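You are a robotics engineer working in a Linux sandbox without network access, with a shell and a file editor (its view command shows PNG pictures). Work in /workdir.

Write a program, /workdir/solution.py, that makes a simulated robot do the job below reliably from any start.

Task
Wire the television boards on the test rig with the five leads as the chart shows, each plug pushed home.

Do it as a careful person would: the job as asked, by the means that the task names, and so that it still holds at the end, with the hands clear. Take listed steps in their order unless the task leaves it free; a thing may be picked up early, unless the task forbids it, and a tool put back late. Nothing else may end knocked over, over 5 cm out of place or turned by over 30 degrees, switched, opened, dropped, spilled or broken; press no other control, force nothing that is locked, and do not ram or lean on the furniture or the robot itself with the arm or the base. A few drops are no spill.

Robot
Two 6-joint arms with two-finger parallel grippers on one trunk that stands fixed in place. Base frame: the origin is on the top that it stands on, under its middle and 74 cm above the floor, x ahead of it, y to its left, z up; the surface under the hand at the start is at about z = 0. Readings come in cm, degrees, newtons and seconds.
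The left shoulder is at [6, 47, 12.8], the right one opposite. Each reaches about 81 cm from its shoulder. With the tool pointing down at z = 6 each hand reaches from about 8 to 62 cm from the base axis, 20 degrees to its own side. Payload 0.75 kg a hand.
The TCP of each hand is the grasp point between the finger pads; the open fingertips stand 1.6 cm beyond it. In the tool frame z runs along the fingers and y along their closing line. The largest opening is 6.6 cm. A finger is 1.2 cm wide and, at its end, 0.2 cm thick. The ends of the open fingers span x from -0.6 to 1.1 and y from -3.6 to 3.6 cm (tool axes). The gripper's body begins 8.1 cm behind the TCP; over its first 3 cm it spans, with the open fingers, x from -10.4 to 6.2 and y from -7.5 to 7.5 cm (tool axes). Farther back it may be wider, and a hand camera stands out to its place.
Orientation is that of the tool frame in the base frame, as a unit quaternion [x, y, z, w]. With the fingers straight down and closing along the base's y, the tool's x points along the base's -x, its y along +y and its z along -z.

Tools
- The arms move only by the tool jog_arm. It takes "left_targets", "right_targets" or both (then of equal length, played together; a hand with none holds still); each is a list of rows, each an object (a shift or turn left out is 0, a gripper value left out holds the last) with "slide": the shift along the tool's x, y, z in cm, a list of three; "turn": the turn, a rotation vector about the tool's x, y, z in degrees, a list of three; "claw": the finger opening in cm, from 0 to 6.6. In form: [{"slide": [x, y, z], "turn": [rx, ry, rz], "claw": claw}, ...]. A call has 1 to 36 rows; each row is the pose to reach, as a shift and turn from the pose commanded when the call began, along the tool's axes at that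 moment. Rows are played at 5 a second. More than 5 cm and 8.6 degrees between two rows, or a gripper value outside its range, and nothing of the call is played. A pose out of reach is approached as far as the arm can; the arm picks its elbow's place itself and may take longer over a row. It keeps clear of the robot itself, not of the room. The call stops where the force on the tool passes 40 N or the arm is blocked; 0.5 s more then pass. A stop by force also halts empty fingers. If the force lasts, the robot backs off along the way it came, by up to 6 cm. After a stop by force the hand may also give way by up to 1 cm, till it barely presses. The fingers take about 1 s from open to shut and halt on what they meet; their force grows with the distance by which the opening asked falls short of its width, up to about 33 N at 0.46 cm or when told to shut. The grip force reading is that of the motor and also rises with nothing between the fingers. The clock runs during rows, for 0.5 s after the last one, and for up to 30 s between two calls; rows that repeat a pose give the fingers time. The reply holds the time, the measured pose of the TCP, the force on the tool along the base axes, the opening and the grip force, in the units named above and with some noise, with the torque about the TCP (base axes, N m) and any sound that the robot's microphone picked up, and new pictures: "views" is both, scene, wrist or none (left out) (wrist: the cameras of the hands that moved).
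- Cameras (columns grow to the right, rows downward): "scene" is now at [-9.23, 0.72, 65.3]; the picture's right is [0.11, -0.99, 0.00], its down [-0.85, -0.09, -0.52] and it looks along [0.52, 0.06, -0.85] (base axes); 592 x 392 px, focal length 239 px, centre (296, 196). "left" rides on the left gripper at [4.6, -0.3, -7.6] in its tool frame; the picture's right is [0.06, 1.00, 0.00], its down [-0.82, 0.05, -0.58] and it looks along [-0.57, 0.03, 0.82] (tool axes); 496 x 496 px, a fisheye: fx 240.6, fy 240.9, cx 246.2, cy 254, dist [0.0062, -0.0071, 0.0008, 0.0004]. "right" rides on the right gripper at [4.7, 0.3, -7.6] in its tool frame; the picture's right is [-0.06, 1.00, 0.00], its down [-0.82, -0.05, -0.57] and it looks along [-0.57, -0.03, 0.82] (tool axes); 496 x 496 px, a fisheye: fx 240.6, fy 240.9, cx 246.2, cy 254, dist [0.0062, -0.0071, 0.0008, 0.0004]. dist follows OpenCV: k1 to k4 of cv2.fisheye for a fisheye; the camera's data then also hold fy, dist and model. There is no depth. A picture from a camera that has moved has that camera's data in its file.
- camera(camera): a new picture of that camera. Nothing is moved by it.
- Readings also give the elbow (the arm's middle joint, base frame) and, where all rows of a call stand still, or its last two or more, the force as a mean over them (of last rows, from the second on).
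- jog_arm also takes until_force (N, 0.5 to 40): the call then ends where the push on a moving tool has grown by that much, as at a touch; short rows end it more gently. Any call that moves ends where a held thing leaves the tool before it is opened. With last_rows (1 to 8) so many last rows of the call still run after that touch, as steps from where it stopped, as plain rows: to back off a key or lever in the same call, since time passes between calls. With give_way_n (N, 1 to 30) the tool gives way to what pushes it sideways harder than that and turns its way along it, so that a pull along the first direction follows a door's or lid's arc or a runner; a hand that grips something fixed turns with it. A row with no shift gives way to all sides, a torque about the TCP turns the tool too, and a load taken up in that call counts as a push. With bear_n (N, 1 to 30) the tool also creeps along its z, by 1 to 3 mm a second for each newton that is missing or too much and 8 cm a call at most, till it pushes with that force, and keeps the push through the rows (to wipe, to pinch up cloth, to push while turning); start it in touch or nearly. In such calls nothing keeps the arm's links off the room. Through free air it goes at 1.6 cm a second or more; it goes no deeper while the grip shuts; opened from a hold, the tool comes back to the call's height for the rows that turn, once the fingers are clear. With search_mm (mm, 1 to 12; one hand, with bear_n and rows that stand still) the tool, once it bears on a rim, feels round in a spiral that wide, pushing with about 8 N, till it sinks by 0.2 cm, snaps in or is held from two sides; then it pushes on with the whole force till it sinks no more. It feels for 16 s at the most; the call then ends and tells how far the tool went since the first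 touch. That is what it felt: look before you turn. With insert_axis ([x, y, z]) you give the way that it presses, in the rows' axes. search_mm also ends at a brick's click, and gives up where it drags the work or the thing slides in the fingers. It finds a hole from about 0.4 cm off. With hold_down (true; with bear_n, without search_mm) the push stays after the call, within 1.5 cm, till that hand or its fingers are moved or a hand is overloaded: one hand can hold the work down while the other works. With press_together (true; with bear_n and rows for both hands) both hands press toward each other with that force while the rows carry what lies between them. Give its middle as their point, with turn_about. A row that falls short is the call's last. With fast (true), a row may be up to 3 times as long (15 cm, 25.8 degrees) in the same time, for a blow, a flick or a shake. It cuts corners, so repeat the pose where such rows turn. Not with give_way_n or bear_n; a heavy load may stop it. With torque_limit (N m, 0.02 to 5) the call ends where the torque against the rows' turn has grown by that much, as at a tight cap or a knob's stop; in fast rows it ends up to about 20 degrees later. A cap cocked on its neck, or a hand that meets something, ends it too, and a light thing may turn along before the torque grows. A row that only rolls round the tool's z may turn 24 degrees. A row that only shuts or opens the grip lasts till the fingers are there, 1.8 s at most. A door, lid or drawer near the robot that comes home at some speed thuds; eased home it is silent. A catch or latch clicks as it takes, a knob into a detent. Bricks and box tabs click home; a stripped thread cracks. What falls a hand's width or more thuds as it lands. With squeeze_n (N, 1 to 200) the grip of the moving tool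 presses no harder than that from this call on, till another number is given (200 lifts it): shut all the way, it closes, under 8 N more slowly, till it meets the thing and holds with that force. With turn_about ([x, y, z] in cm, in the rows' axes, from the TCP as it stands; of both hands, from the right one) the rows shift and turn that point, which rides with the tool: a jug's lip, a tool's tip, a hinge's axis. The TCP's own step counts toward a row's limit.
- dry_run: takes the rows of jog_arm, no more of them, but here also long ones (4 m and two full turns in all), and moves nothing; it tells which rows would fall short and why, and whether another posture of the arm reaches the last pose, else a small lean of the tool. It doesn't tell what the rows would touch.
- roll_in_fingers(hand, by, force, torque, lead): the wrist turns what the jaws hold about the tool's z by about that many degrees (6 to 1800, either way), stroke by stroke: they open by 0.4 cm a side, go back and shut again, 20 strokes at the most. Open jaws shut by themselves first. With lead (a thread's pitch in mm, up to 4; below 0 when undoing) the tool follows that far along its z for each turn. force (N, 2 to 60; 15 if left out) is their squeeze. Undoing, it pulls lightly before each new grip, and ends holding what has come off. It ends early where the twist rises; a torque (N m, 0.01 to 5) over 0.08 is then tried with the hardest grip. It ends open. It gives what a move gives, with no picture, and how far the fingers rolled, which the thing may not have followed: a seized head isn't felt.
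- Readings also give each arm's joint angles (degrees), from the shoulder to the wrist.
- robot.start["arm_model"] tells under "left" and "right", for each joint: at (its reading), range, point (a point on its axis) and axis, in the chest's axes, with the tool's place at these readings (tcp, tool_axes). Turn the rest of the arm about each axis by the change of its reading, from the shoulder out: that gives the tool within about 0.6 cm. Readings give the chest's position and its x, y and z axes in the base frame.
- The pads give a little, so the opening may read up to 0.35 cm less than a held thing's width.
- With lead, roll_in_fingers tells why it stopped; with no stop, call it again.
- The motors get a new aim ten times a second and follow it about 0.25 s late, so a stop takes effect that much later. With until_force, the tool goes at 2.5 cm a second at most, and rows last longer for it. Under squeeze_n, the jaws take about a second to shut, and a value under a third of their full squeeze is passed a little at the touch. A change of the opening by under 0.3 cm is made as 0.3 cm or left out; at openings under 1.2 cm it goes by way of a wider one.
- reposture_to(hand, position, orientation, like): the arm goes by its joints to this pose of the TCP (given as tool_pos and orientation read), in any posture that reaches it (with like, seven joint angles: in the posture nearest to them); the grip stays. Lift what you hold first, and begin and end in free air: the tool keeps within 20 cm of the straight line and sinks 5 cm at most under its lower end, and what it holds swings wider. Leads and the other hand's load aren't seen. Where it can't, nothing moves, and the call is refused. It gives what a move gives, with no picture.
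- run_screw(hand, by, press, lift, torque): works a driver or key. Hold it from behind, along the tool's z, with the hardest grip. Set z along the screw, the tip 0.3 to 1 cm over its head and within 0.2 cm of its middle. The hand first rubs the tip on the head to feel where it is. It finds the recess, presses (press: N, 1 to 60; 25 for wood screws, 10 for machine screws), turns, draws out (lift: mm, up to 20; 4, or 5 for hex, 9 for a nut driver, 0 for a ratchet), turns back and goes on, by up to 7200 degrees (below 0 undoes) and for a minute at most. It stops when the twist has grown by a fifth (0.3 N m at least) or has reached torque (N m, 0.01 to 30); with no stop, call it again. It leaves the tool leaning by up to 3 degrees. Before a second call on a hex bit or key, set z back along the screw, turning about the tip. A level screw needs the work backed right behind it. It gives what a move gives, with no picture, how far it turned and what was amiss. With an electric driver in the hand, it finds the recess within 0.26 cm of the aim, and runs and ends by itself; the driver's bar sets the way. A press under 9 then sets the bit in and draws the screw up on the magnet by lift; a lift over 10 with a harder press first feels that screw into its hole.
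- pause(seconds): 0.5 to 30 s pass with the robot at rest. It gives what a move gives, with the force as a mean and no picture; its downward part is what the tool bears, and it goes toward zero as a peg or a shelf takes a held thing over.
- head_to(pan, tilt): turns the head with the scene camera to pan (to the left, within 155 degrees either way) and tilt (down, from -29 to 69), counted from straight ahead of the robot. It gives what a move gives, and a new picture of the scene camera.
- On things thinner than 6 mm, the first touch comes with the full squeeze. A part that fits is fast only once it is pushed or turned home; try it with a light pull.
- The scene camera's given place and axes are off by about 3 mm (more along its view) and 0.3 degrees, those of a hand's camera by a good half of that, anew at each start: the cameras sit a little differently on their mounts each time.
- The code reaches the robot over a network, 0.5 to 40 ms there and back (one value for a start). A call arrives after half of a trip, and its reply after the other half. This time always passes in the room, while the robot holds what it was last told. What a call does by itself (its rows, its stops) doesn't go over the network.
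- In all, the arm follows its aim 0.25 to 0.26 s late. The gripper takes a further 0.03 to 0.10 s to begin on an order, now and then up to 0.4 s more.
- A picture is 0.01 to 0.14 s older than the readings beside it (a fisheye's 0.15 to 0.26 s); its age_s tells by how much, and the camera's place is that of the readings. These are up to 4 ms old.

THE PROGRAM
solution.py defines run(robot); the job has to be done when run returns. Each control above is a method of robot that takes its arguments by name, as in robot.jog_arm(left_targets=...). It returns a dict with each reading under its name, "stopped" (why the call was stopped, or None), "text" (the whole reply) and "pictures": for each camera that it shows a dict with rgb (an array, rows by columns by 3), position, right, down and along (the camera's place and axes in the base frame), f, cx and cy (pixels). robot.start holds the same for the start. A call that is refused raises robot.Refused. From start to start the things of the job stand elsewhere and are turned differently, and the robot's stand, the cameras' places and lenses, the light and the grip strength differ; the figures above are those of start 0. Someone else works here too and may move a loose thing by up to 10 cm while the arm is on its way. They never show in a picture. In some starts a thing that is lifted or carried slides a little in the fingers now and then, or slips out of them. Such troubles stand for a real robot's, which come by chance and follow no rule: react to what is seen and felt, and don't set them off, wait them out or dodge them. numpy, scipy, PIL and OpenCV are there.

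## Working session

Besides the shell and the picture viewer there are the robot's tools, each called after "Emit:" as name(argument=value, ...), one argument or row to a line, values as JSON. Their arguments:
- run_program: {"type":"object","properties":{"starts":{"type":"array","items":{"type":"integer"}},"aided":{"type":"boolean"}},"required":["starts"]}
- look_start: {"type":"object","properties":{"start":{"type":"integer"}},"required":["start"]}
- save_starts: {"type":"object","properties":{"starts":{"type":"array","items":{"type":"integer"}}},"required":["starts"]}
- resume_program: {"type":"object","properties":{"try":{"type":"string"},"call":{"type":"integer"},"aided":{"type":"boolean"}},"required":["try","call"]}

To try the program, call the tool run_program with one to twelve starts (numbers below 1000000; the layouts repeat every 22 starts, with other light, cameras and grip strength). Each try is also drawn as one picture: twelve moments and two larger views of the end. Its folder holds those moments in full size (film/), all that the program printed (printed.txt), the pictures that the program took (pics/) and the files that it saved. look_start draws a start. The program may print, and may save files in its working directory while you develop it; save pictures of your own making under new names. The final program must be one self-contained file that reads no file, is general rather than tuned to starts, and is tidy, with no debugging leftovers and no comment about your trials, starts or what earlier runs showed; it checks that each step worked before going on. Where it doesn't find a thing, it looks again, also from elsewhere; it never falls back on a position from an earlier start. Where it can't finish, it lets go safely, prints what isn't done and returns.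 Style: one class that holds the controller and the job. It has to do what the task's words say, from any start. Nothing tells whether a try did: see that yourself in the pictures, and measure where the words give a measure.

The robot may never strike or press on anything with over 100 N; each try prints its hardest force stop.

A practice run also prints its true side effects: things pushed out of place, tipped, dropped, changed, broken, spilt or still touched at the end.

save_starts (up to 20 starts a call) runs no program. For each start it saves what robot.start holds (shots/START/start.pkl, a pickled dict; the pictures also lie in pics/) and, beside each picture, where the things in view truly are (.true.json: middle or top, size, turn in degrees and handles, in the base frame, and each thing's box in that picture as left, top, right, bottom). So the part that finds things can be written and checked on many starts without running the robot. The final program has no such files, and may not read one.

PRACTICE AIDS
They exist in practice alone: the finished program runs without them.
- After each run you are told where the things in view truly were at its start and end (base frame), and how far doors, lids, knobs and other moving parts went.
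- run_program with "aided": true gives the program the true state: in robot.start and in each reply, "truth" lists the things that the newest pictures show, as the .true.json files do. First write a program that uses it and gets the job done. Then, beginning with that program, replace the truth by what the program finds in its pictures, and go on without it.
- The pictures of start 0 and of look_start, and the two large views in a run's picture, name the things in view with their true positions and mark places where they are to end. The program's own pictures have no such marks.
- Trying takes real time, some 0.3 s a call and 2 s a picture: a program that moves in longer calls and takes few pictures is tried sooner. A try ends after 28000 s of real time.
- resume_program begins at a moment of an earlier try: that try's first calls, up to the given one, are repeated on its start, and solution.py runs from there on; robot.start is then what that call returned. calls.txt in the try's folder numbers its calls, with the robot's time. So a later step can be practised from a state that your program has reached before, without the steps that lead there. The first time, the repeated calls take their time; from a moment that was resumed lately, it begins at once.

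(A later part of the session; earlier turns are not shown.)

```bash
cd /workdir && ls && wc -l src/* dev/*.py dev/*.sh && cat src/10_head.py
```

```text
dev
final.py
pics
runs
shots
solution.py
src
start0
   538 src/10_head.py
   234 src/20_class.py
   216 src/30_job.py
   101 dev/ba.py
    35 dev/ba2.py
    93 dev/ba3.py
    28 dev/base_explore.py
    20 dev/bl.py
    30 dev/cam.py
    10 dev/dbg.py
    22 dev/edge.py
    55 dev/fing.py
    26 dev/fr.py
    27 dev/kin.py
    26 dev/lab.py
    17 dev/lay.py
     9 dev/mont.py
    14 dev/pl0.py
    20 dev/play.py
    11 dev/play1.py
     4 dev/play2.py
    16 dev/play3.py
    35 dev/play4.py
    15 dev/rec.py
     8 dev/resume.py
     9 dev/show.py
    15 dev/st.py
     8 dev/t_chart.py
    18 dev/t_chart0.py
    16 dev/t_chart1.py
    18 dev/t_scene.py
    21 dev/t_wrist.py
    70 dev/tail.py
    12 dev/truth.py
    80 dev/x1.py
    37 dev/x2.py
    25 dev/x3.py
    24 dev/x4.py
     2 dev/lg.sh
     3 dev/mk.sh
  1968 total
"""Wire the television boards on the test rig as the chart shows.

The head camera reads the chart and finds the rig and the loose plugs.  The hand
cameras then do the fine work: a model of the rig's edges tells where the hand
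truly is, and a model of the plug tells how the plug lies or is held.

Lengths are in cm, angles in radians unless named otherwise, poses are 4 x 4
matrices.  The job is done in the rig's frame: x = 0 is the plane of the
sockets' faces with x pointing into them, y = 0 the middle of the main board and
z = 0 the table.  A plug's frame sits in the middle of its body, x toward its tip.
"""
from collections import Counter
from types import SimpleNamespace

import cv2
import numpy as np
from scipy.ndimage import gaussian_filter1d
from scipy.signal import find_peaks
from scipy.spatial.transform import Rotation

DEG = np.pi / 180
HANDS = ("left", "right")

# The rig; sockets are counted from the left, as on the chart.
SOCKET_Y = (29.41, 21.05, 15.14, 7.82, 2.61, -2.61, -7.82, -14.15, -20.36, -26.17)
WIDE_SOCKETS = (2, 3, 6, 7)
MOUTH_Z = 3.83
FACE_X, AXIS_Z = 0.08, 3.87  # where a held plug's tip is when it meets a socket's mouth
NAME_PLATES = ((26.04, 32.82), (11.96, 24.24), (-10.09, 10.09),
               (-16.84, -11.40), (-22.66, -18.04), (-28.50, -23.84))

# The leads: the hue of each as a direction among the colours, and its plugs' widths.
HUES = {"red": (2, -1, -1), "yellow": (1.15, 0.6, -1.75), "green": (-1.3, 1.7, -0.4),
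        "blue": (-1.35, -0.3, 1.65), "black": None}
BODY_WIDTH = {"red": 1.4, "yellow": 1.4, "green": 1.4, "blue": 1.7, "black": 1.7}
BODY_HALF_LENGTH = 1.0
BODY_HALF_HEIGHT = 0.5
TIP_END = 1.7

# A finger's outline as its hand camera sees it: tool axes, y counted from the pad.
FINGER_HEEL, FINGER_TOE = (0.848, 0.034, 1.764), (-0.138, -0.009, 1.644)
FINGER_FRONT, FINGER_BACK = (-2.864, 0.755, -5.882), (1.636, 2.07, -2.46)
FINGER_OUTLINE = (FINGER_BACK, FINGER_HEEL, FINGER_TOE, FINGER_FRONT, (-2.2, 0.75, -7.6),
                  (1.6, 3.3, -7.6), (2.4, 3.2, -5.4), (2.2, 4.2, -3.4))

# The joints from shoulder to wrist: stiffness (N cm per radian) and half the play that friction leaves.
JOINT_STIFFNESS = np.array([1.28, 5.5, 4.3, 1.15, 2.4, 0.15]) * 100 / DEG
JOINT_PLAY = np.array([0.20, 0.58, 0.45, 0.28, 0.28, 0.20]) * DEG
JOINT_SAG = np.array([0, -0.7, -0.4, 0, 0, 0]) * DEG  # what the arm's weight adds to a command, at first guess

# How far an arm's readings may be off: joint zeros, the rig's place and turn,
# and a rest at the tool that holds only near the pose where it was seen.
ERROR_SPREAD = np.r_[np.array([0.7, 0.7, 0.7, 3.5, 3.5, 3.5]) * DEG, 0.8, 0.8, 0.3, 1.2 * DEG,
                     0.14, 0.14, 0.14, 0.45 * DEG, 0.45 * DEG, 0.45 * DEG]

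OPEN = 6.6
TRAVEL_Z = 13.0
TILT = 15 * DEG  # forward lean of the fingers, which lets the hand camera see the sockets' faces


# ---------------------------------------------------------------- poses

def pose(shift=(0, 0, 0), turn=(0, 0, 0)):
    """The pose with this origin and this rotation vector."""
    matrix = np.eye(4)
    matrix[:3, :3] = cv2.Rodrigues(np.array(turn, float))[0]
    matrix[:3, 3] = shift
    return matrix


def framed(origin, axes):
    """The pose with this origin and these three axes."""
    return pose(origin, Rotation.from_matrix(np.transpose(axes)).as_rotvec())


def twist(matrix):
    """A pose's origin and rotation vector as one vector of six."""
    return np.r_[matrix[:3, 3], Rotation.from_matrix(matrix[:3, :3]).as_rotvec()]


def inverse(matrix):
    result = np.eye(4)
    result[:3, :3] = matrix[:3, :3].T
    result[:3, 3] = -matrix[:3, :3].T @ matrix[:3, 3]
    return result


def apply(matrix, points):
    return np.asarray(points, float) @ matrix[:3, :3].T + matrix[:3, 3]


def heading(matrix):
    """The turn of a pose about the vertical, taken from its y axis."""
    return np.arctan2(-matrix[0, 1], matrix[1, 1])


def hand_pose(point, yaw=0.0, tilt=TILT):
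    """The tool at a point, fingers down and leaning forward, its camera behind them."""
    return pose(point, (0, 0, yaw)) @ pose(turn=(0, np.pi - tilt, 0))


def grip_pose(tilt, back=0.0):
    """The tool in a lying plug's frame: the fingertips beside its body, their heels just clear of the table."""
    heel, toe = apply(hand_pose((0, 0, 0), tilt=tilt), (FINGER_HEEL, FINGER_TOE))
    return hand_pose((-0.08 - back - (heel[0] + toe[0]) / 2, 0, 0.08 - BODY_HALF_HEIGHT - min(heel[2], toe[2])), tilt=tilt)


def laid_flat(plug):
    return pose(plug[:3, 3], (0, 0, heading(plug)))


def centred(plug):
    """A plug's pose in the tool's frame once the closing fingers have squared it up."""
    along = unit(plug[:3, 0] * (1, 0, 1))
    return framed(plug[:3, 3] * (1, 0, 1), [along, (0, 1, 0), np.cross(along, (0, 1, 0))])


def between(start, end, share):
    step = twist(inverse(start) @ end) * share
    return start @ pose(step[:3], step[3:])


def steps_between(start, end, length, angle):
    """The poses after each of the equal steps, no longer than given, that lead from start to end."""
    whole = twist(inverse(start) @ end)
    count = int(np.ceil(max(np.linalg.norm(whole[:3]) / length, np.linalg.norm(whole[3:]) / angle, 1)))
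    return [between(start, end, (k + 1) / count) for k in range(count)]


def as_row(step):
    """A step of the tool as a row for jog_arm."""
    step = twist(step)
    return {"slide": step[:3].tolist(), "turn": (step[3:] / DEG).tolist()}


def unit(vectors):
    vectors = np.asarray(vectors, float)
    return vectors / np.maximum(np.linalg.norm(vectors, axis=-1, keepdims=True), 1e-12)


# ---------------------------------------------------------------- pictures

def camera_pose(picture):
    """The camera's pose in the base frame, as given with the picture."""
    return framed(picture["position"], [picture["right"], picture["down"], picture["along"]])


def project(picture, points):
    """The pixels of points given in the camera's frame."""
    focal = np.array([picture["f"], picture.get("fy", picture["f"])])
    centre = np.array([picture["cx"], picture["cy"]])
    if picture.get("model") != "fisheye":
        return points[..., :2] / np.maximum(points[..., 2:], 1e-3) * focal + centre
    radius = np.maximum(np.hypot(points[..., 0], points[..., 1]), 1e-9)
    angle = np.arctan2(radius, points[..., 2])
    bent = angle * np.polyval([*picture["dist"][::-1], 1.0], angle ** 2)
    return points[..., :2] * (bent / radius)[..., None] * focal + centre


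def sample(image, pixels, interpolation=cv2.INTER_LINEAR):
    """An image's values on a grid of pixel positions; zero outside it."""
    pixels = pixels.astype(np.float32)
    return cv2.remap(image, pixels[..., 0], pixels[..., 1], interpolation)


def ramp(values, low, high):
    return np.clip((values - low) / (high - low), 0, 1)


def make_view(picture, camera, clear):
    """A picture with its camera's pose and the mask of its usable pixels, white balanced."""
    rgb = picture["rgb"].astype(np.float32)
    usable = rgb[clear]
    level = usable.mean(1)
    pale = (level > np.percentile(level, 40)) & (np.ptp(usable, axis=1) < 0.3 * level) & (usable.max(1) < 252)
    white = np.median(usable[pale] if pale.sum() > 200 else usable, axis=0)
    rgb *= 160 / np.maximum(white, 1)
    return SimpleNamespace(picture=picture, camera=camera, clear=clear, rgb=rgb, grey=rgb.mean(2))


def plane_view(view, frame, xs, ys):
    """A view's colours and usable mask on the grid xs by ys of a frame's plane z = 0."""
    grid = np.stack(np.broadcast_arrays(xs[:, None], ys[None, :], 0.0), -1)
    pixels = project(view.picture, apply(inverse(view.camera) @ frame, grid))
    return sample(view.rgb, pixels), sample(view.clear.astype(np.float32), pixels) > 0.99


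def tint(rgb, colour):
    """How much of a lead's hue each pixel holds (for black: how dark it is), in grey levels."""
    if HUES[colour] is None:
        return -rgb.mean(-1)
    return rgb @ unit(HUES[colour]).astype(np.float32)


def saturation(rgb, colour):
    """A pixel's tint relative to its brightness, less what it holds of other hues."""
    level = rgb.mean(-1)
    chroma = np.linalg.norm(rgb - level[..., None], axis=-1)
    along = tint(rgb, colour)
    across = np.sqrt(np.maximum(chroma ** 2 - along ** 2, 0))
    return (along - 1.2 * across) / (level + 25)


# ---------------------------------------------------------------- edge models

def edge_rows(start, end, faces, inward, spacing, channel=0, weight=1.0):
    """Sample points of one edge: place, direction, both faces' normals, brighter side, channel, weight."""
    start, end = np.array(start, float), np.array(end, float)
    count = max(1, round(np.linalg.norm(end - start) / spacing))
    return [np.r_[start + (end - start) * (k + 1) / (count + 1), unit(end - start), *faces, inward, channel, weight]
            for k in range(count)]


def box_rows(box, spacing, open_back=False, **kind):
    """The edges of a box that is brighter than what lies around it."""
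    box, axes, rows = np.array(box, float), np.eye(3), []
    for axis, first, second in ((0, 1, 2), (1, 0, 2), (2, 0, 1)):
        for i, j in ((0, 0), (0, 1), (1, 0), (1, 1)):
            if open_back is not False and first == 0 and i == open_back:
                continue
            ends = box.copy()
            ends[:, first], ends[:, second] = box[i, first], box[j, second]
            faces = (axes[first] * (2 * i - 1), axes[second] * (2 * j - 1))
            rows += edge_rows(*ends, faces, -faces[0] - faces[1], spacing, **kind)
    return rows


def edge_model(rows, boxes=()):
    rows = np.array(rows)
    return SimpleNamespace(points=rows[:, :3], along=rows[:, 3:6], faces=rows[:, 6:12].reshape(-1, 2, 3),
                           inward=rows[:, 12:15], channel=rows[:, 15].astype(int), weight=rows[:, 16],
                           boxes=np.array(boxes, float).reshape(-1, 2, 3))


def rig_model(plugged=()):
    """The sockets, their label blocks and the name plates; plugs in the given sockets hide a part."""
    rows, boxes = [], []
    flat = ((-1, 0, 0), (1, 0, 0))
    for socket, y in enumerate(SOCKET_Y):
        block, label = ((0, y - 1.05, 3.0), (1.49, y + 1.05, 4.68)), ((1.49, y - 2.27, 3.0), (3.06, y + 2.27, 4.64))
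        rows += box_rows(block, 0.4, open_back=1) + box_rows(label, 0.5, weight=0.8)
        boxes += [block, label]
        half = 0.634 if socket in WIDE_SOCKETS else 0.478
        for side in (-1, 1):
            z = MOUTH_Z + side * 0.322
            rows += edge_rows((0, y - half, z), (0, y + half, z), flat, (0, 0, side), 0.25, weight=1.5)
            rows += edge_rows((0, y + side * half, 3.51), (0, y + side * half, 4.15), flat, (0, side, 0), 0.3, weight=1.5)
        if socket in plugged:
            boxes += [((-2.2, y - 0.95, 3.25), (-0.03, y + 0.95, 4.45)), ((-6, y - 0.5, 3.0), (-2.2, y + 0.5, 4.2))]
    for low, high in NAME_PLATES:
        rows += edge_rows((0.395, low, 0.94), (0.395, high, 0.94), flat, (0, 0, -1), 0.6, weight=0.8)
        for y, side in ((low, 1), (high, -1)):
            rows += edge_rows((0.395, y, 0.05), (0.395, y, 0.9), flat, (0, side, 0), 0.4, weight=0.8)
    return edge_model(rows, boxes)


def plug_model(colour):
    """A plug's body, told by its tint (channel 1), and its pale tip."""
    half = BODY_WIDTH[colour] / 2
    body = ((-0.985, -half + 0.015, -0.475), (0.985, half - 0.015, 0.475))
    tip = ((0.985, -half + 0.3, -0.215), (TIP_END, half - 0.3, 0.215))
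    sleeve = ((-2.5, -0.4, -0.36), (-0.985, 0.4, 0.36))
    return edge_model(box_rows(body, 0.22, channel=1) + box_rows(tip, 0.22, open_back=0), (body, tip, sleeve))


def finger_points(points, opening, side):
    return (np.array(points, float) + (0, opening / 2, 0)) * (1, side, 1)


def finger_model(opening):
    """The dark fingers' outlines in the tool's frame."""
    rows, flat = [], ((1, 0, 0), (-1, 0, 0))
    for side in (-1, 1):
        back, heel, toe, front = finger_points(FINGER_OUTLINE[:4], opening, side)
        rows += edge_rows(toe, front, flat, (0, -side, 0), 0.5) + edge_rows(heel, toe, flat, (0, -side, 0), 0.4)
        rows += edge_rows(heel, 0.85 * back + 0.15 * heel, flat, (0, side, 0), 0.35)
    return edge_model(rows)


def lens_mask(picture):
    """The pixels that a camera's lens covers."""
    rows, columns = np.indices(picture["rgb"].shape[:2])
    if picture.get("model") != "fisheye":
        return rows >= 0
    return np.hypot(columns - picture["cx"], rows - picture["cy"]) < 255


def hand_mask(picture, mount, opening, margin=2):
    """The pixels of a hand camera that the hand itself leaves free."""
    covered = np.zeros(picture["rgb"].shape[:2], np.uint8)
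    for side in (-1, 1):
        corners = finger_points(FINGER_OUTLINE, opening, side)
        outline = np.linspace(corners, np.roll(corners, -1, 0), 12, axis=1).reshape(-1, 3)
        cv2.fillPoly(covered, [project(picture, apply(inverse(mount), outline)).round().astype(np.int32)], 1)
    around = np.linspace(-9, 9, 25)[:, None] * (0, 1, 0) + (-2.3, 0, -6.3)
    rim = project(picture, apply(inverse(mount), around)).round().astype(np.int32)
    cv2.fillPoly(covered, [np.r_[rim, rim[::-1] + (0, 400)].astype(np.int32)], 1)
    covered = cv2.dilate(covered, cv2.getStructuringElement(cv2.MORPH_ELLIPSE, (2 * margin + 1,) * 2))
    return lens_mask(picture) & (covered == 0)


def plug_mask(picture, to_camera):
    """The pixels that a plug and the first piece of its cord may cover."""
    corners = [(x, y, z) for x in (-3, 1.1) for y in (-0.95, 0.95) for z in (-0.6, 0.6)]
    corners += [(TIP_END + 0.15, y, 0.35) for y in (-0.7, 0.7)]
    covered = np.zeros(picture["rgb"].shape[:2], np.uint8)
    cv2.fillConvexPoly(covered, cv2.convexHull(project(picture, apply(to_camera, corners)).round().astype(np.int32)), 1)
    return covered > 0


# ---------------------------------------------------------------- fitting a model to a picture

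def behind_boxes(points, eye, boxes):
    """Which points some box hides from the eye."""
    if not len(boxes):
        return np.zeros(len(points), bool)
    toward = eye - points
    toward = np.where(np.abs(toward) < 1e-9, 1e-9, toward)[:, None]
    low, high = (boxes[:, 0] + 0.02 - points[:, None]) / toward, (boxes[:, 1] - 0.02 - points[:, None]) / toward
    enter, leave = np.minimum(low, high).max(2), np.maximum(low, high).min(2)
    return ((leave > enter) & (leave > 0) & (enter < 1)).any(1)


def visible_edges(view, model, to_camera, clear):
    """The model's edge points in sight: index, pixel, normal toward the brighter side, and whether that side is known."""
    eye = inverse(to_camera)[:3, 3]
    facing = np.einsum("nij,nj->ni", model.faces, unit(eye - model.points))
    pixels = project(view.picture, apply(to_camera, model.points))
    cell = pixels.round().astype(int)
    inside = ((cell >= 4) & (cell < np.array(clear.shape[::-1]) - 4)).all(1)
    index = np.flatnonzero(inside & (facing.max(1) > 0.08))
    index = index[clear[cell[index, 1], cell[index, 0]]]
    index = index[~behind_boxes(model.points[index], eye, model.boxes)]
    points, pixels = model.points[index], pixels[index]
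    along = project(view.picture, apply(to_camera, points + 0.01 * model.along[index])) - pixels
    inward = project(view.picture, apply(to_camera, points + 0.01 * model.inward[index])) - pixels
    normals = unit(along[:, ::-1] * (1, -1))
    normals *= np.where((normals * inward).sum(1) < 0, -1, 1)[:, None]
    return index, pixels, normals, facing[index].min(1) < 0.12


def edge_offsets(channels, which, pixels, normals, signed, reach):
    """For each point, how far along its normal the nearest clear edge lies, and that edge's slope."""
    steps = np.arange(-reach - 3, reach + 3.01, 0.5)
    sideways = np.linspace(-1.8, 1.8, 4)[None, None, :, None] * (normals[:, ::-1] * (1, -1))[:, None, None]
    grid = (pixels[:, None, None] + steps[None, :, None, None] * normals[:, None, None] + sideways)
    profiles = np.array([sample(image, grid.reshape(len(pixels), -1, 2), cv2.INTER_CUBIC) for image in channels])
    rows = np.arange(len(pixels))
    profiles = profiles[np.where(signed, which, 0), rows].reshape(len(pixels), len(steps), -1).mean(2)
    slope = 2 * gaussian_filter1d(profiles, 1.6, axis=1, order=1)
    slope = np.where(signed[:, None], slope, np.abs(slope))
    middle = slope[:, 1:-1]
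    peaks = (middle >= slope[:, :-2]) & (middle > slope[:, 2:]) & (np.abs(steps[1:-1]) <= reach) & (middle > 0)
    merit = np.where(peaks, np.sqrt(np.abs(middle)) * np.exp(-(steps[1:-1] / reach) ** 2), 0)
    best = merit.argmax(1) + 1
    before, peak, after = slope[rows, best - 1], slope[rows, best], slope[rows, best + 1]
    offsets = steps[best] + 0.25 * (before - after) / np.minimum(before - 2 * peak + after, -1e-6)
    found = merit.max(1) > 0
    return np.where(found, offsets, 0), np.where(found, peak, 0)


def best_shift(channels, clear, model, edges, span, rolls):
    """The pixels to which a shift and one of the rolls best lay the edge points on the picture's edges."""
    index, pixels, normals, signed = edges
    slopes = []
    for image in channels:
        smooth = cv2.GaussianBlur(image, (0, 0), 1.2)
        slopes.append([np.pad(cv2.Sobel(smooth, cv2.CV_32F, *order) * clear / 8, span + 40) for order in ((1, 0), (0, 1))])
    middle, size = pixels.mean(0), 2 * span + 1
    near = 1 - 0.15 * (np.hypot(*(np.indices((size, size)) - span)) / span) ** 2
    best_score, best_pixels = -np.inf, pixels
    for roll in rolls:
        rolled = middle + (pixels - middle) @ pose(turn=(0, 0, roll))[:2, :2].T
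        score = np.zeros((size, size), np.float32)
        for k, (u, v), normal, known in zip(index, rolled.round().astype(int) + 40, normals, signed):
            across, down = (part[v:v + size, u:u + size] for part in slopes[model.channel[k] if known else 0])
            slope = np.tanh((across * normal[0] + down * normal[1]) / 9)
            score += model.weight[k] * (slope if known else 0.5 * np.abs(slope))
        score *= near
        if score.max() > best_score:
            v, u = np.unravel_index(score.argmax(), score.shape)
            best_score, best_pixels = score.max(), rolled + (u - span, v - span)
    return best_pixels


def fit_model(view, model, place, prior, channels=None, clear=None, span=0, rolls=(0,), reaches=(4, 3, 2, 2)):
    """The twist that lays a model on a view's edges.

    place(twist) gives the pose that takes the model into the camera's frame, and prior is the
    twist's covariance.  With span, the model is first sought that many pixels around.  The
    result holds the twist, its covariance, and the number and share of edge points that agree.
    """
    channels = channels or [view.grey]
    clear = view.clear if clear is None else clear
    stiffness, state = np.linalg.inv(prior), np.zeros(6)
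    result = SimpleNamespace(twist=state, covariance=prior, count=0, share=0.0)

    def settle(state, points, pixels, normals, weights, scale):
        def misses(state):
            return ((project(view.picture, apply(place(state), points)) - pixels) * normals).sum(1)
        for _ in range(3):
            miss = misses(state)
            slopes = np.array([(misses(state + step) - miss) / 1e-5 for step in np.eye(6) * 1e-5])
            trust = weights / (1 + (miss / scale) ** 2) / 0.7 ** 2
            information = (slopes * trust) @ slopes.T + stiffness
            state = state - np.linalg.solve(information, slopes @ (trust * miss) + stiffness @ state)
        return state, np.linalg.inv(information), misses(state)

    for reach in ((None,) if span else ()) + tuple(reaches):
        index, pixels, normals, signed = edges = visible_edges(view, model, place(state), clear)
        if len(index) < 8:
            return result
        points = model.points[index]
        if reach is None:
            moved = best_shift(channels, clear, model, edges, span, rolls)
            both = np.repeat(np.eye(2), len(index), 0)
            state = settle(state, np.r_[points, points], np.r_[moved, moved], both, np.full(len(both), 2 / len(index)), 1e3)[0]
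            continue
        offsets, slopes = edge_offsets(channels, model.channel[index], pixels, normals, signed, reach)
        weights = model.weight[index] * ramp(slopes, 1.5, 10) * np.where(signed, 1, 0.6)
        state, covariance, miss = settle(state, points, pixels + offsets[:, None] * normals, normals, weights, reach / 3.5)
    agree = (np.abs(miss) < 1.0) & (slopes > 3) & signed
    return SimpleNamespace(twist=state, covariance=covariance, count=int(agree.sum()), share=agree.sum() / max(signed.sum(), 1))


def fit_plug(view, colour, guess, spread, clear=None, **search):
    """A plug's pose near a guess, with the fit; spread is the guess's uncertainty along and about the plug's axes."""
    to_camera = inverse(view.camera) @ guess
    prior = np.diag(np.square(spread)) if np.ndim(spread) == 1 else spread
    fit = fit_model(view, plug_model(colour), lambda x: to_camera @ pose(x[:3], x[3:]), prior,
                    [view.grey, tint(view.rgb, colour)], clear, **search)
    fit.pose = guess @ pose(fit.twist[:3], fit.twist[3:])
    return fit


# ---------------------------------------------------------------- finding things

def find_rig(view):
    """The rig's pose in the frame of the view's camera pose, from its blue main board and its edges."""
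    xs, ys = np.arange(15, 70, 0.25), np.arange(-45, 45, 0.25)
    rgb, _ = plane_view(view, pose((0, 0, 3.0)), xs, ys)
    blue = ((rgb[..., 2] - rgb[..., 0]) / (rgb.mean(2) + 25) > 0.25).astype(np.uint8)
    blue = cv2.morphologyEx(cv2.morphologyEx(blue, cv2.MORPH_CLOSE, np.ones((5, 5))), cv2.MORPH_OPEN, np.ones((7, 7)))
    count, labels, stats, _ = cv2.connectedComponentsWithStats(blue)
    if count < 2:
        return None
    rows, columns = np.nonzero(labels == 1 + stats[1:, cv2.CC_STAT_AREA].argmax())
    if not 17 < np.ptp(ys[columns]) < 25:
        return None
    guess = pose((np.percentile(xs[rows], 98) - 11.3, (ys[columns].min() + ys[columns].max()) / 2, 0))
    to_camera = inverse(view.camera) @ guess
    prior = np.diag(np.square((2, 2, 0.01, 1e-4, 1e-4, 8 * DEG)))
    fit = fit_model(view, rig_model(), lambda x: to_camera @ pose(x[:3], x[3:]), prior,
                    span=7, rolls=np.arange(-8, 8.1, 1.0) * DEG, reaches=(1.5, 1.5))
    return guess @ pose(fit.twist[:3], fit.twist[3:]) if fit.share > 0.3 else None


def read_chart(view):
    """Each lead's two sockets, from the chart's rows in which all ten line ends run side by side."""
    chart = pose((15, 0, 0), (0, -55 * DEG, 0))
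    rgb, _ = plane_view(view, chart, np.arange(5, 24, 0.25), np.arange(48, -48, -0.15))
    rgb = cv2.blur(rgb, (1, 4))
    paper = cv2.morphologyEx(rgb, cv2.MORPH_CLOSE, np.ones((1, 17)))
    coloured, votes = [colour for colour in HUES if HUES[colour]], Counter()
    for row in cv2.blur((paper - rgb) / np.maximum(paper, 100), (5, 1)):
        inks = row[find_peaks(row.max(1), height=0.15, distance=14)[0]]
        for first in range(len(inks) - len(SOCKET_Y) + 1):
            ink = inks[first:first + len(SOCKET_Y)]
            tints = np.array([tint(-ink, colour) for colour in coloured]) / ink.max(1)
            palest = np.argsort(tints.max(0))[:2]
            ports = tuple("black" if socket in palest else coloured[best] for socket, best in enumerate(tints.argmax(0)))
            votes[ports] += all(ports.count(colour) == 2 for colour in HUES)
    ports, count = max(votes.items(), key=lambda vote: vote[1], default=((), 0))
    if count < 3 or count < 0.7 * sum(votes.values()):
        return None
    return {colour: [socket for socket, port in enumerate(ports) if port == colour] for colour in HUES}


def plug_kernels(colour, yaw, step):
    """Masks of a plug seen from above: body, its flanks, tip, the tip's flanks, cord and the cord's flanks."""
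    reach = np.arange(-round(3.4 / step), round(3.4 / step) + 1) * step
    along = reach[:, None] * np.cos(yaw) + reach[None, :] * np.sin(yaw)
    across = np.abs(reach[None, :] * np.cos(yaw) - reach[:, None] * np.sin(yaw))
    half = BODY_WIDTH[colour] / 2
    kernels = []
    for back, front, inner, outer in ((-0.85, 0.85, -1, half - 0.12), (-0.9, 0.9, half + 0.35, half + 0.8),
                                      (1.2, 1.65, -1, half - 0.35), (1.35, 2.4, -1, half),
                                      (-2.9, -1.3, -1, 0.2), (-2.9, -1.5, 0.65, 1.1)):
        mask = ramp(np.minimum(np.minimum(along - back, front - along), np.minimum(across - inner, outer - across)),
                    -step / 2, step / 2)
        kernels.append((mask / mask.sum()).astype(np.float32))
    return kernels


def find_plugs(view, colour, xs, ys):
    """The plugs of a colour that lie on the table within the grid xs by ys, as (score, pose), best first."""
    step = xs[1] - xs[0]
    rgb, seen = plane_view(view, pose((0, 0, 0.7)), xs, ys)
    seen &= (xs < 0.3)[:, None]
    grey = np.where(seen, rgb.mean(2), 0).astype(np.float32)
    disc = cv2.getStructuringElement(cv2.MORPH_ELLIPSE, (round(3.2 / step) | 1,) * 2)
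    table = cv2.morphologyEx(cv2.morphologyEx(grey, cv2.MORPH_OPEN, np.ones((round(1.1 / step) | 1,) * 2)), cv2.MORPH_CLOSE, disc)
    light = grey / np.maximum(table, 20)
    if HUES[colour] is None:
        plain = 1 - ramp(np.ptp(rgb, axis=2) / (grey + 25), 0.16, 0.3)
        match = ramp(1 - light, 0.12, 0.38) * plain
    else:
        match = ramp(saturation(rgb, colour), 0.04, 0.2)
    match = (match * seen).astype(np.float32)
    pale = (ramp(light, 0.8, 1.3) * seen * (1 - match)).astype(np.float32)
    best, best_yaw = np.zeros_like(match), np.zeros_like(match)
    for yaw in np.arange(-180, 180, 7.5) * DEG:
        body, flanks, tip, front, cord, beside = plug_kernels(colour, yaw, step)
        filled = cv2.filter2D(match, -1, body)
        shape = cv2.filter2D(match, -1, 0.35 * (cord - beside) - 0.6 * flanks - 0.3 * front) + 0.25 * cv2.filter2D(pale, -1, tip)
        score = np.where(filled > 0.6, filled + shape, 0)
        best_yaw[score > best] = yaw
        best = np.maximum(best, score)
    found = []
    while best.max() > 0.75 and len(found) < 5:
        i, j = np.unravel_index(best.argmax(), best.shape)
        found.append((float(best[i, j]), pose((xs[i], ys[j], BODY_HALF_HEIGHT), (0, 0, best_yaw[i, j]))))
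        best[np.hypot(xs[:, None] - xs[i], ys[None, :] - ys[j]) < 1.8] = 0
    return found


def spot_plugs(view, colour, centre, radius):
    """The fits of the loose plugs of a colour that a hand camera shows around a place, best first."""
    xs = np.arange(centre[0] - radius, min(centre[0] + radius, 3), 0.13)
    ys = np.arange(centre[1] - radius, centre[1] + radius, 0.13)
    fits = []
    for score, guess in find_plugs(view, colour, xs, ys):
        fit = fit_plug(view, colour, guess, (0.3, 0.3, 0.12, 5 * DEG, 3 * DEG, 8 * DEG),
                       span=6, rolls=np.arange(-8, 9, 4) * DEG, reaches=(3, 2, 2))
        fit.score, fit.merit = score, score + fit.share
        if fit.count >= 16 and fit.merit > 1.75:
            fits.append(fit)
    return sorted(fits, key=lambda fit: -fit.merit)
```

```bash
cd /workdir && cat src/20_class.py
```

```text
# ---------------------------------------------------------------- the controller and the job

class Wiring:
    """Controls both arms and does the job."""

    def __init__(self, robot):
        self.robot = robot
        self.readings = robot.start
        self.to_rig = np.eye(4)
        self.plugged = {}
        self.last_seen = {}
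        self.snapped = False
        self.arms = {hand: self.new_arm(hand) for hand in HANDS}

    # ------------------------------------------------------------ an arm's model

    def new_arm(self, hand):
        start, model = self.robot.start, self.robot.start["arm_model"][hand]
        chest = framed(start["chest position"], start["chest axes"])
        real = np.flatnonzero(np.any(model["axis"], axis=1))
        arm = SimpleNamespace(
            hand=hand, real=real, zero=np.array(model["at"])[real] * DEG,
            axes=unit(np.array(model["axis"])[real]) @ chest[:3, :3].T,
            points=apply(chest, np.array(model["point"])[real]), flange=chest @ framed(model["tcp"], model["tool_axes"]),
            error=np.zeros(len(ERROR_SPREAD)), doubt=np.diag(ERROR_SPREAD ** 2), sag=JOINT_SAG.copy(),
            joints=None, anchored=False, parked=False, held=None)
        arm.command = self.read(arm)
        arm.mount = inverse(arm.command) @ camera_pose(start["pictures"][hand])
        return arm

    def kinematics(self, arm, joints):
        """The tool's pose in the base frame, and how each joint shifts and turns it."""
        frame, axes, points = np.eye(4), [], []
        for axis, point, angle in zip(arm.axes, arm.points, joints - arm.zero):
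            axes.append(frame[:3, :3] @ axis)
            points.append(apply(frame, point))
            step = pose(turn=axis * angle)
            step[:3, 3] = point - step[:3, :3] @ point
            frame = frame @ step
        tool = frame @ arm.flange
        return tool, np.r_[np.cross(axes, tool[:3, 3] - points).T, np.transpose(axes)]

    def solve(self, arm, tool, joints):
        """The joint angles near the given ones that put the tool at a pose of the base frame."""
        for _ in range(12):
            here, jacobian = self.kinematics(arm, joints)
            miss = np.r_[tool[:3, 3] - here[:3, 3], twist(tool @ inverse(here))[3:]]
            step = np.linalg.lstsq(jacobian, miss, rcond=1e-5)[0]
            joints = joints + step / max(1, np.abs(step).max() / 0.3)
            if np.abs(step).max() < 1e-3:
                break
        return joints

    def error_frames(self, error):
        """The estimated errors that come before and after an arm's joints."""
        return pose(error[6:9], (0, 0, error[9])) @ self.to_rig, pose(error[10:13], error[13:16])

    def tool(self, arm, error=None):
        """Where the tool truly is in the rig's frame, as far as is known."""
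        error = arm.error if error is None else error
        before, after = self.error_frames(error)
        return before @ self.kinematics(arm, arm.joints + error[:6])[0] @ after

    def joints_for(self, arm, tool, joints):
        """The joint readings at which the tool truly has a pose of the rig's frame."""
        before, after = self.error_frames(arm.error)
        return self.solve(arm, inverse(before) @ tool @ inverse(after), joints + arm.error[:6]) - arm.error[:6]

    def read(self, arm):
        """Take over an arm's latest readings; the error seen at the tool fades as it moves on."""
        name = arm.hand + "_"
        tool = pose(self.readings[name + "tool_pos"], Rotation.from_quat(self.readings[name + "orientation"]).as_rotvec())
        if arm.joints is not None:
            moved = twist(inverse(self.kinematics(arm, arm.joints)[0]) @ tool)
            keep = np.ones(len(ERROR_SPREAD))
            keep[10:] = np.exp(-0.005 - np.linalg.norm(moved[:3]) / 25 - np.linalg.norm(moved[3:]) / (60 * DEG))
            arm.error = arm.error * keep
            arm.doubt = arm.doubt * np.outer(keep, keep) + np.diag((1 - keep ** 2) * ERROR_SPREAD ** 2)
        arm.joints = self.solve(arm, tool, np.array(self.readings[name + "joint angles"])[arm.real] * DEG)
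        arm.opening = self.readings[name + "width"]
        return tool

    # ------------------------------------------------------------ moving

    def play(self, arm, commands, claw=None, **options):
        """Send commanded poses of the base frame as rows; False if the robot stopped early."""
        path = [arm.command]
        for command in commands:
            path += steps_between(path[-1], command, 4.8, 8.2 * DEG)
        for first in range(1, len(path), 36):
            rows = [as_row(inverse(arm.command) @ command) for command in path[first:first + 36]]
            if claw is not None:
                rows = [dict(row, claw=claw) for row in rows]
            self.readings = self.robot.jog_arm(**{arm.hand + "_targets": rows}, **options)
            self.read(arm)
            self.snapped |= "snap" in str(self.readings.get("heard"))
            arm.command = path[first + len(rows) - 1]
            if self.readings["stopped"]:
                arm.command, arm.anchored = self.kinematics(arm, arm.joints + arm.sag)[0], False
                return False
        return True

    def move(self, arm, *goals, pace=3.0, hold=2, push=(0, 0, 0), claw=None, **options):
        """Take the tool through poses of the rig's frame.

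        Each joint's command leads by the play that friction leaves it, and by what it
        takes to exert the force push (rig axes) at the tool.
        """
        path = [self.tool(arm)]
        for goal in goals:
            path += steps_between(path[-1], goal, pace, 5 * DEG)
        if np.linalg.norm(path[-1][:3, 3] - path[-2][:3, 3]) > 1:
            path.insert(-1, between(path[-2], path[-1], 0.7))
        joints, commands = arm.joints, []
        for tool in path[1:]:
            previous, joints = joints, self.joints_for(arm, tool, joints)
            way = np.clip((joints - previous) / (0.04 * DEG), -1, 1)
            load = self.kinematics(arm, joints)[1][:3].T @ self.to_rig[:3, :3].T @ push / JOINT_STIFFNESS
            aim = joints + arm.sag + JOINT_PLAY * way + load
            commands.append(self.kinematics(arm, aim)[0])
        arm.way, arm.goal = way, joints
        return self.play(arm, commands + commands[-1:] * hold, claw, **options)

    def go(self, arm, *goals, within=0.15, tries=3, **options):
        """Move through free air and close in on the last pose; False if it isn't reached.

        What the driven joints fall short by is learnt as their sag.
        """
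        for attempt in range(tries):
            if not self.move(arm, *(goals[-1:] if attempt else goals), **options):
                return False
            short = np.clip(arm.goal - arm.joints, -0.5 * DEG, 0.5 * DEG) * (np.abs(arm.way) == 1)
            arm.sag = np.clip(arm.sag + short * (0.3 + 0.5 * ramp(np.abs(short), 0.2 * DEG, 0.5 * DEG)),
                              JOINT_SAG - 1.2 * DEG, JOINT_SAG + 1.2 * DEG)
            miss = np.linalg.norm(self.tool(arm)[:3, 3] - goals[-1][:3, 3])
            if miss < within:
                break
        return miss < max(0.6, 2 * within)

    def grip(self, arm, opening):
        return self.play(arm, [arm.command] * 4, claw=opening)

    def can_reach(self, arm, *tools):
        """Whether the robot says that the tool gets to these poses of the rig's frame."""
        before, _ = self.error_frames(arm.error)
        rows, joints = [], arm.joints
        for tool in tools:
            joints = self.joints_for(arm, tool, joints)
            command = self.kinematics(arm, joints)[0]
            if np.linalg.norm(command[:3, 3] - apply(inverse(before), tool[:3, 3])) > 6:
                return False
            rows.append(as_row(inverse(arm.command) @ command))
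        return not self.robot.dry_run(**{arm.hand + "_targets": rows}).get(arm.hand + " hand would fall short")

    def anchor(self, arm):
        """In free air, command the present pose outright, so that later rows count from a known one."""
        tool = self.kinematics(arm, arm.joints)[0]
        try:
            self.readings = self.robot.reposture_to(
                hand=arm.hand, position=tool[:3, 3].tolist(), orientation=Rotation.from_matrix(tool[:3, :3]).as_quat().tolist(),
                like=list(self.readings[arm.hand + "_joint angles"]))
        except self.robot.Refused:
            return
        self.read(arm)
        arm.command, arm.sag, arm.anchored = tool, JOINT_SAG.copy(), True

    def rise(self, arm):
        """Back the tool out along its fingers, then take it up to the travel height."""
        tool = self.tool(arm)
        if tool[2, 3] < TRAVEL_Z - 2:
            out = tool @ pose((0, 0, -np.clip(7 - tool[2, 3], 1, 5)))
            self.move(arm, out, pace=1.5, hold=0)
            self.go(arm, hand_pose((*out[:2, 3], TRAVEL_Z), heading(out)), within=1)
        if not arm.anchored:
            self.anchor(arm)

    def park(self, arm):
        if not arm.parked:
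            self.rise(arm)
            side = 1 if arm.hand == "left" else -1
            arm.parked = self.go(arm, self.to_rig @ hand_pose((29, 42 * side, 20), tilt=0), within=1.5, pace=4, claw=OPEN)

    def take_arm(self, *places):
        """The arm whose shoulder is nearest to the places of the rig's frame; the other one makes room."""
        arm = min(self.arms.values(), key=lambda arm: self.stretch(arm, *places))
        for other in self.arms.values():
            if other is not arm:
                self.park(other)
        arm.parked = False
        return arm

    def stretch(self, arm, *places):
        """How far, over the table, the farthest of these places lies from an arm's shoulder."""
        shoulder = apply(self.to_rig, arm.points[0])
        return max(np.hypot(*(place[:2] - shoulder[:2])) for place in places)

    # ------------------------------------------------------------ looking

    def look(self, arm):
        """A hand camera's view, placed in the rig's frame."""
        picture = self.robot.camera(camera=arm.hand)["pictures"][arm.hand]
        return make_view(picture, self.tool(arm) @ arm.mount, hand_mask(picture, arm.mount, arm.opening))

    def calibrate_mount(self, arm):
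        """Find how a hand camera truly sits from where it sees the fingers."""
        view = self.look(arm)
        prior = np.diag(np.square([0.2] * 3 + [0.15 * DEG] * 3))
        fit = fit_model(view, finger_model(arm.opening), lambda x: inverse(arm.mount @ pose(x[:3], x[3:])), prior,
                        clear=lens_mask(view.picture), span=12, reaches=(3, 2, 2))
        if fit.share > 0.5:
            arm.mount = arm.mount @ pose(fit.twist[:3], fit.twist[3:])
        return fit.share > 0.5

    def sight_rig(self, arm, view):
        """Correct what is known of an arm's errors, and the view's place, by the rig in the view."""
        nudges = np.eye(len(ERROR_SPREAD)) * 1e-5
        to_camera = inverse(view.camera)
        effect = np.array([twist(to_camera @ self.tool(arm, arm.error + nudge) @ arm.mount) / 1e-5 for nudge in nudges]).T
        prior = effect @ arm.doubt @ effect.T
        stray = 240 * np.sqrt(np.diag(prior)[:2].max() / 15 ** 2 + np.diag(prior)[3:5].max())
        roll = np.sqrt(prior[5, 5])
        rolls = np.arange(-round(2.5 * roll / (1.5 * DEG)), round(2.5 * roll / (1.5 * DEG)) + 1) * 1.5 * DEG
        clear = view.clear if arm.held is None else view.clear & ~plug_mask(view.picture, inverse(arm.mount) @ arm.held)
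        fit = fit_model(view, rig_model(self.plugged), lambda x: inverse(pose(x[:3], x[3:])) @ to_camera, prior, clear=clear,
                        span=int(np.clip(2.5 * stray, 6, 60)), rolls=rolls, reaches=(6, 4, 3, 2, 2) if stray > 8 else (3, 2, 2))
        fit.good = fit.count >= 14 and fit.share > 0.5
        if fit.good:
            gain = arm.doubt @ effect.T @ np.linalg.inv(prior)
            arm.error = arm.error + gain @ fit.twist
            arm.doubt = arm.doubt - gain @ (prior - fit.covariance) @ gain.T
            view.camera = self.tool(arm) @ arm.mount
        return fit
```

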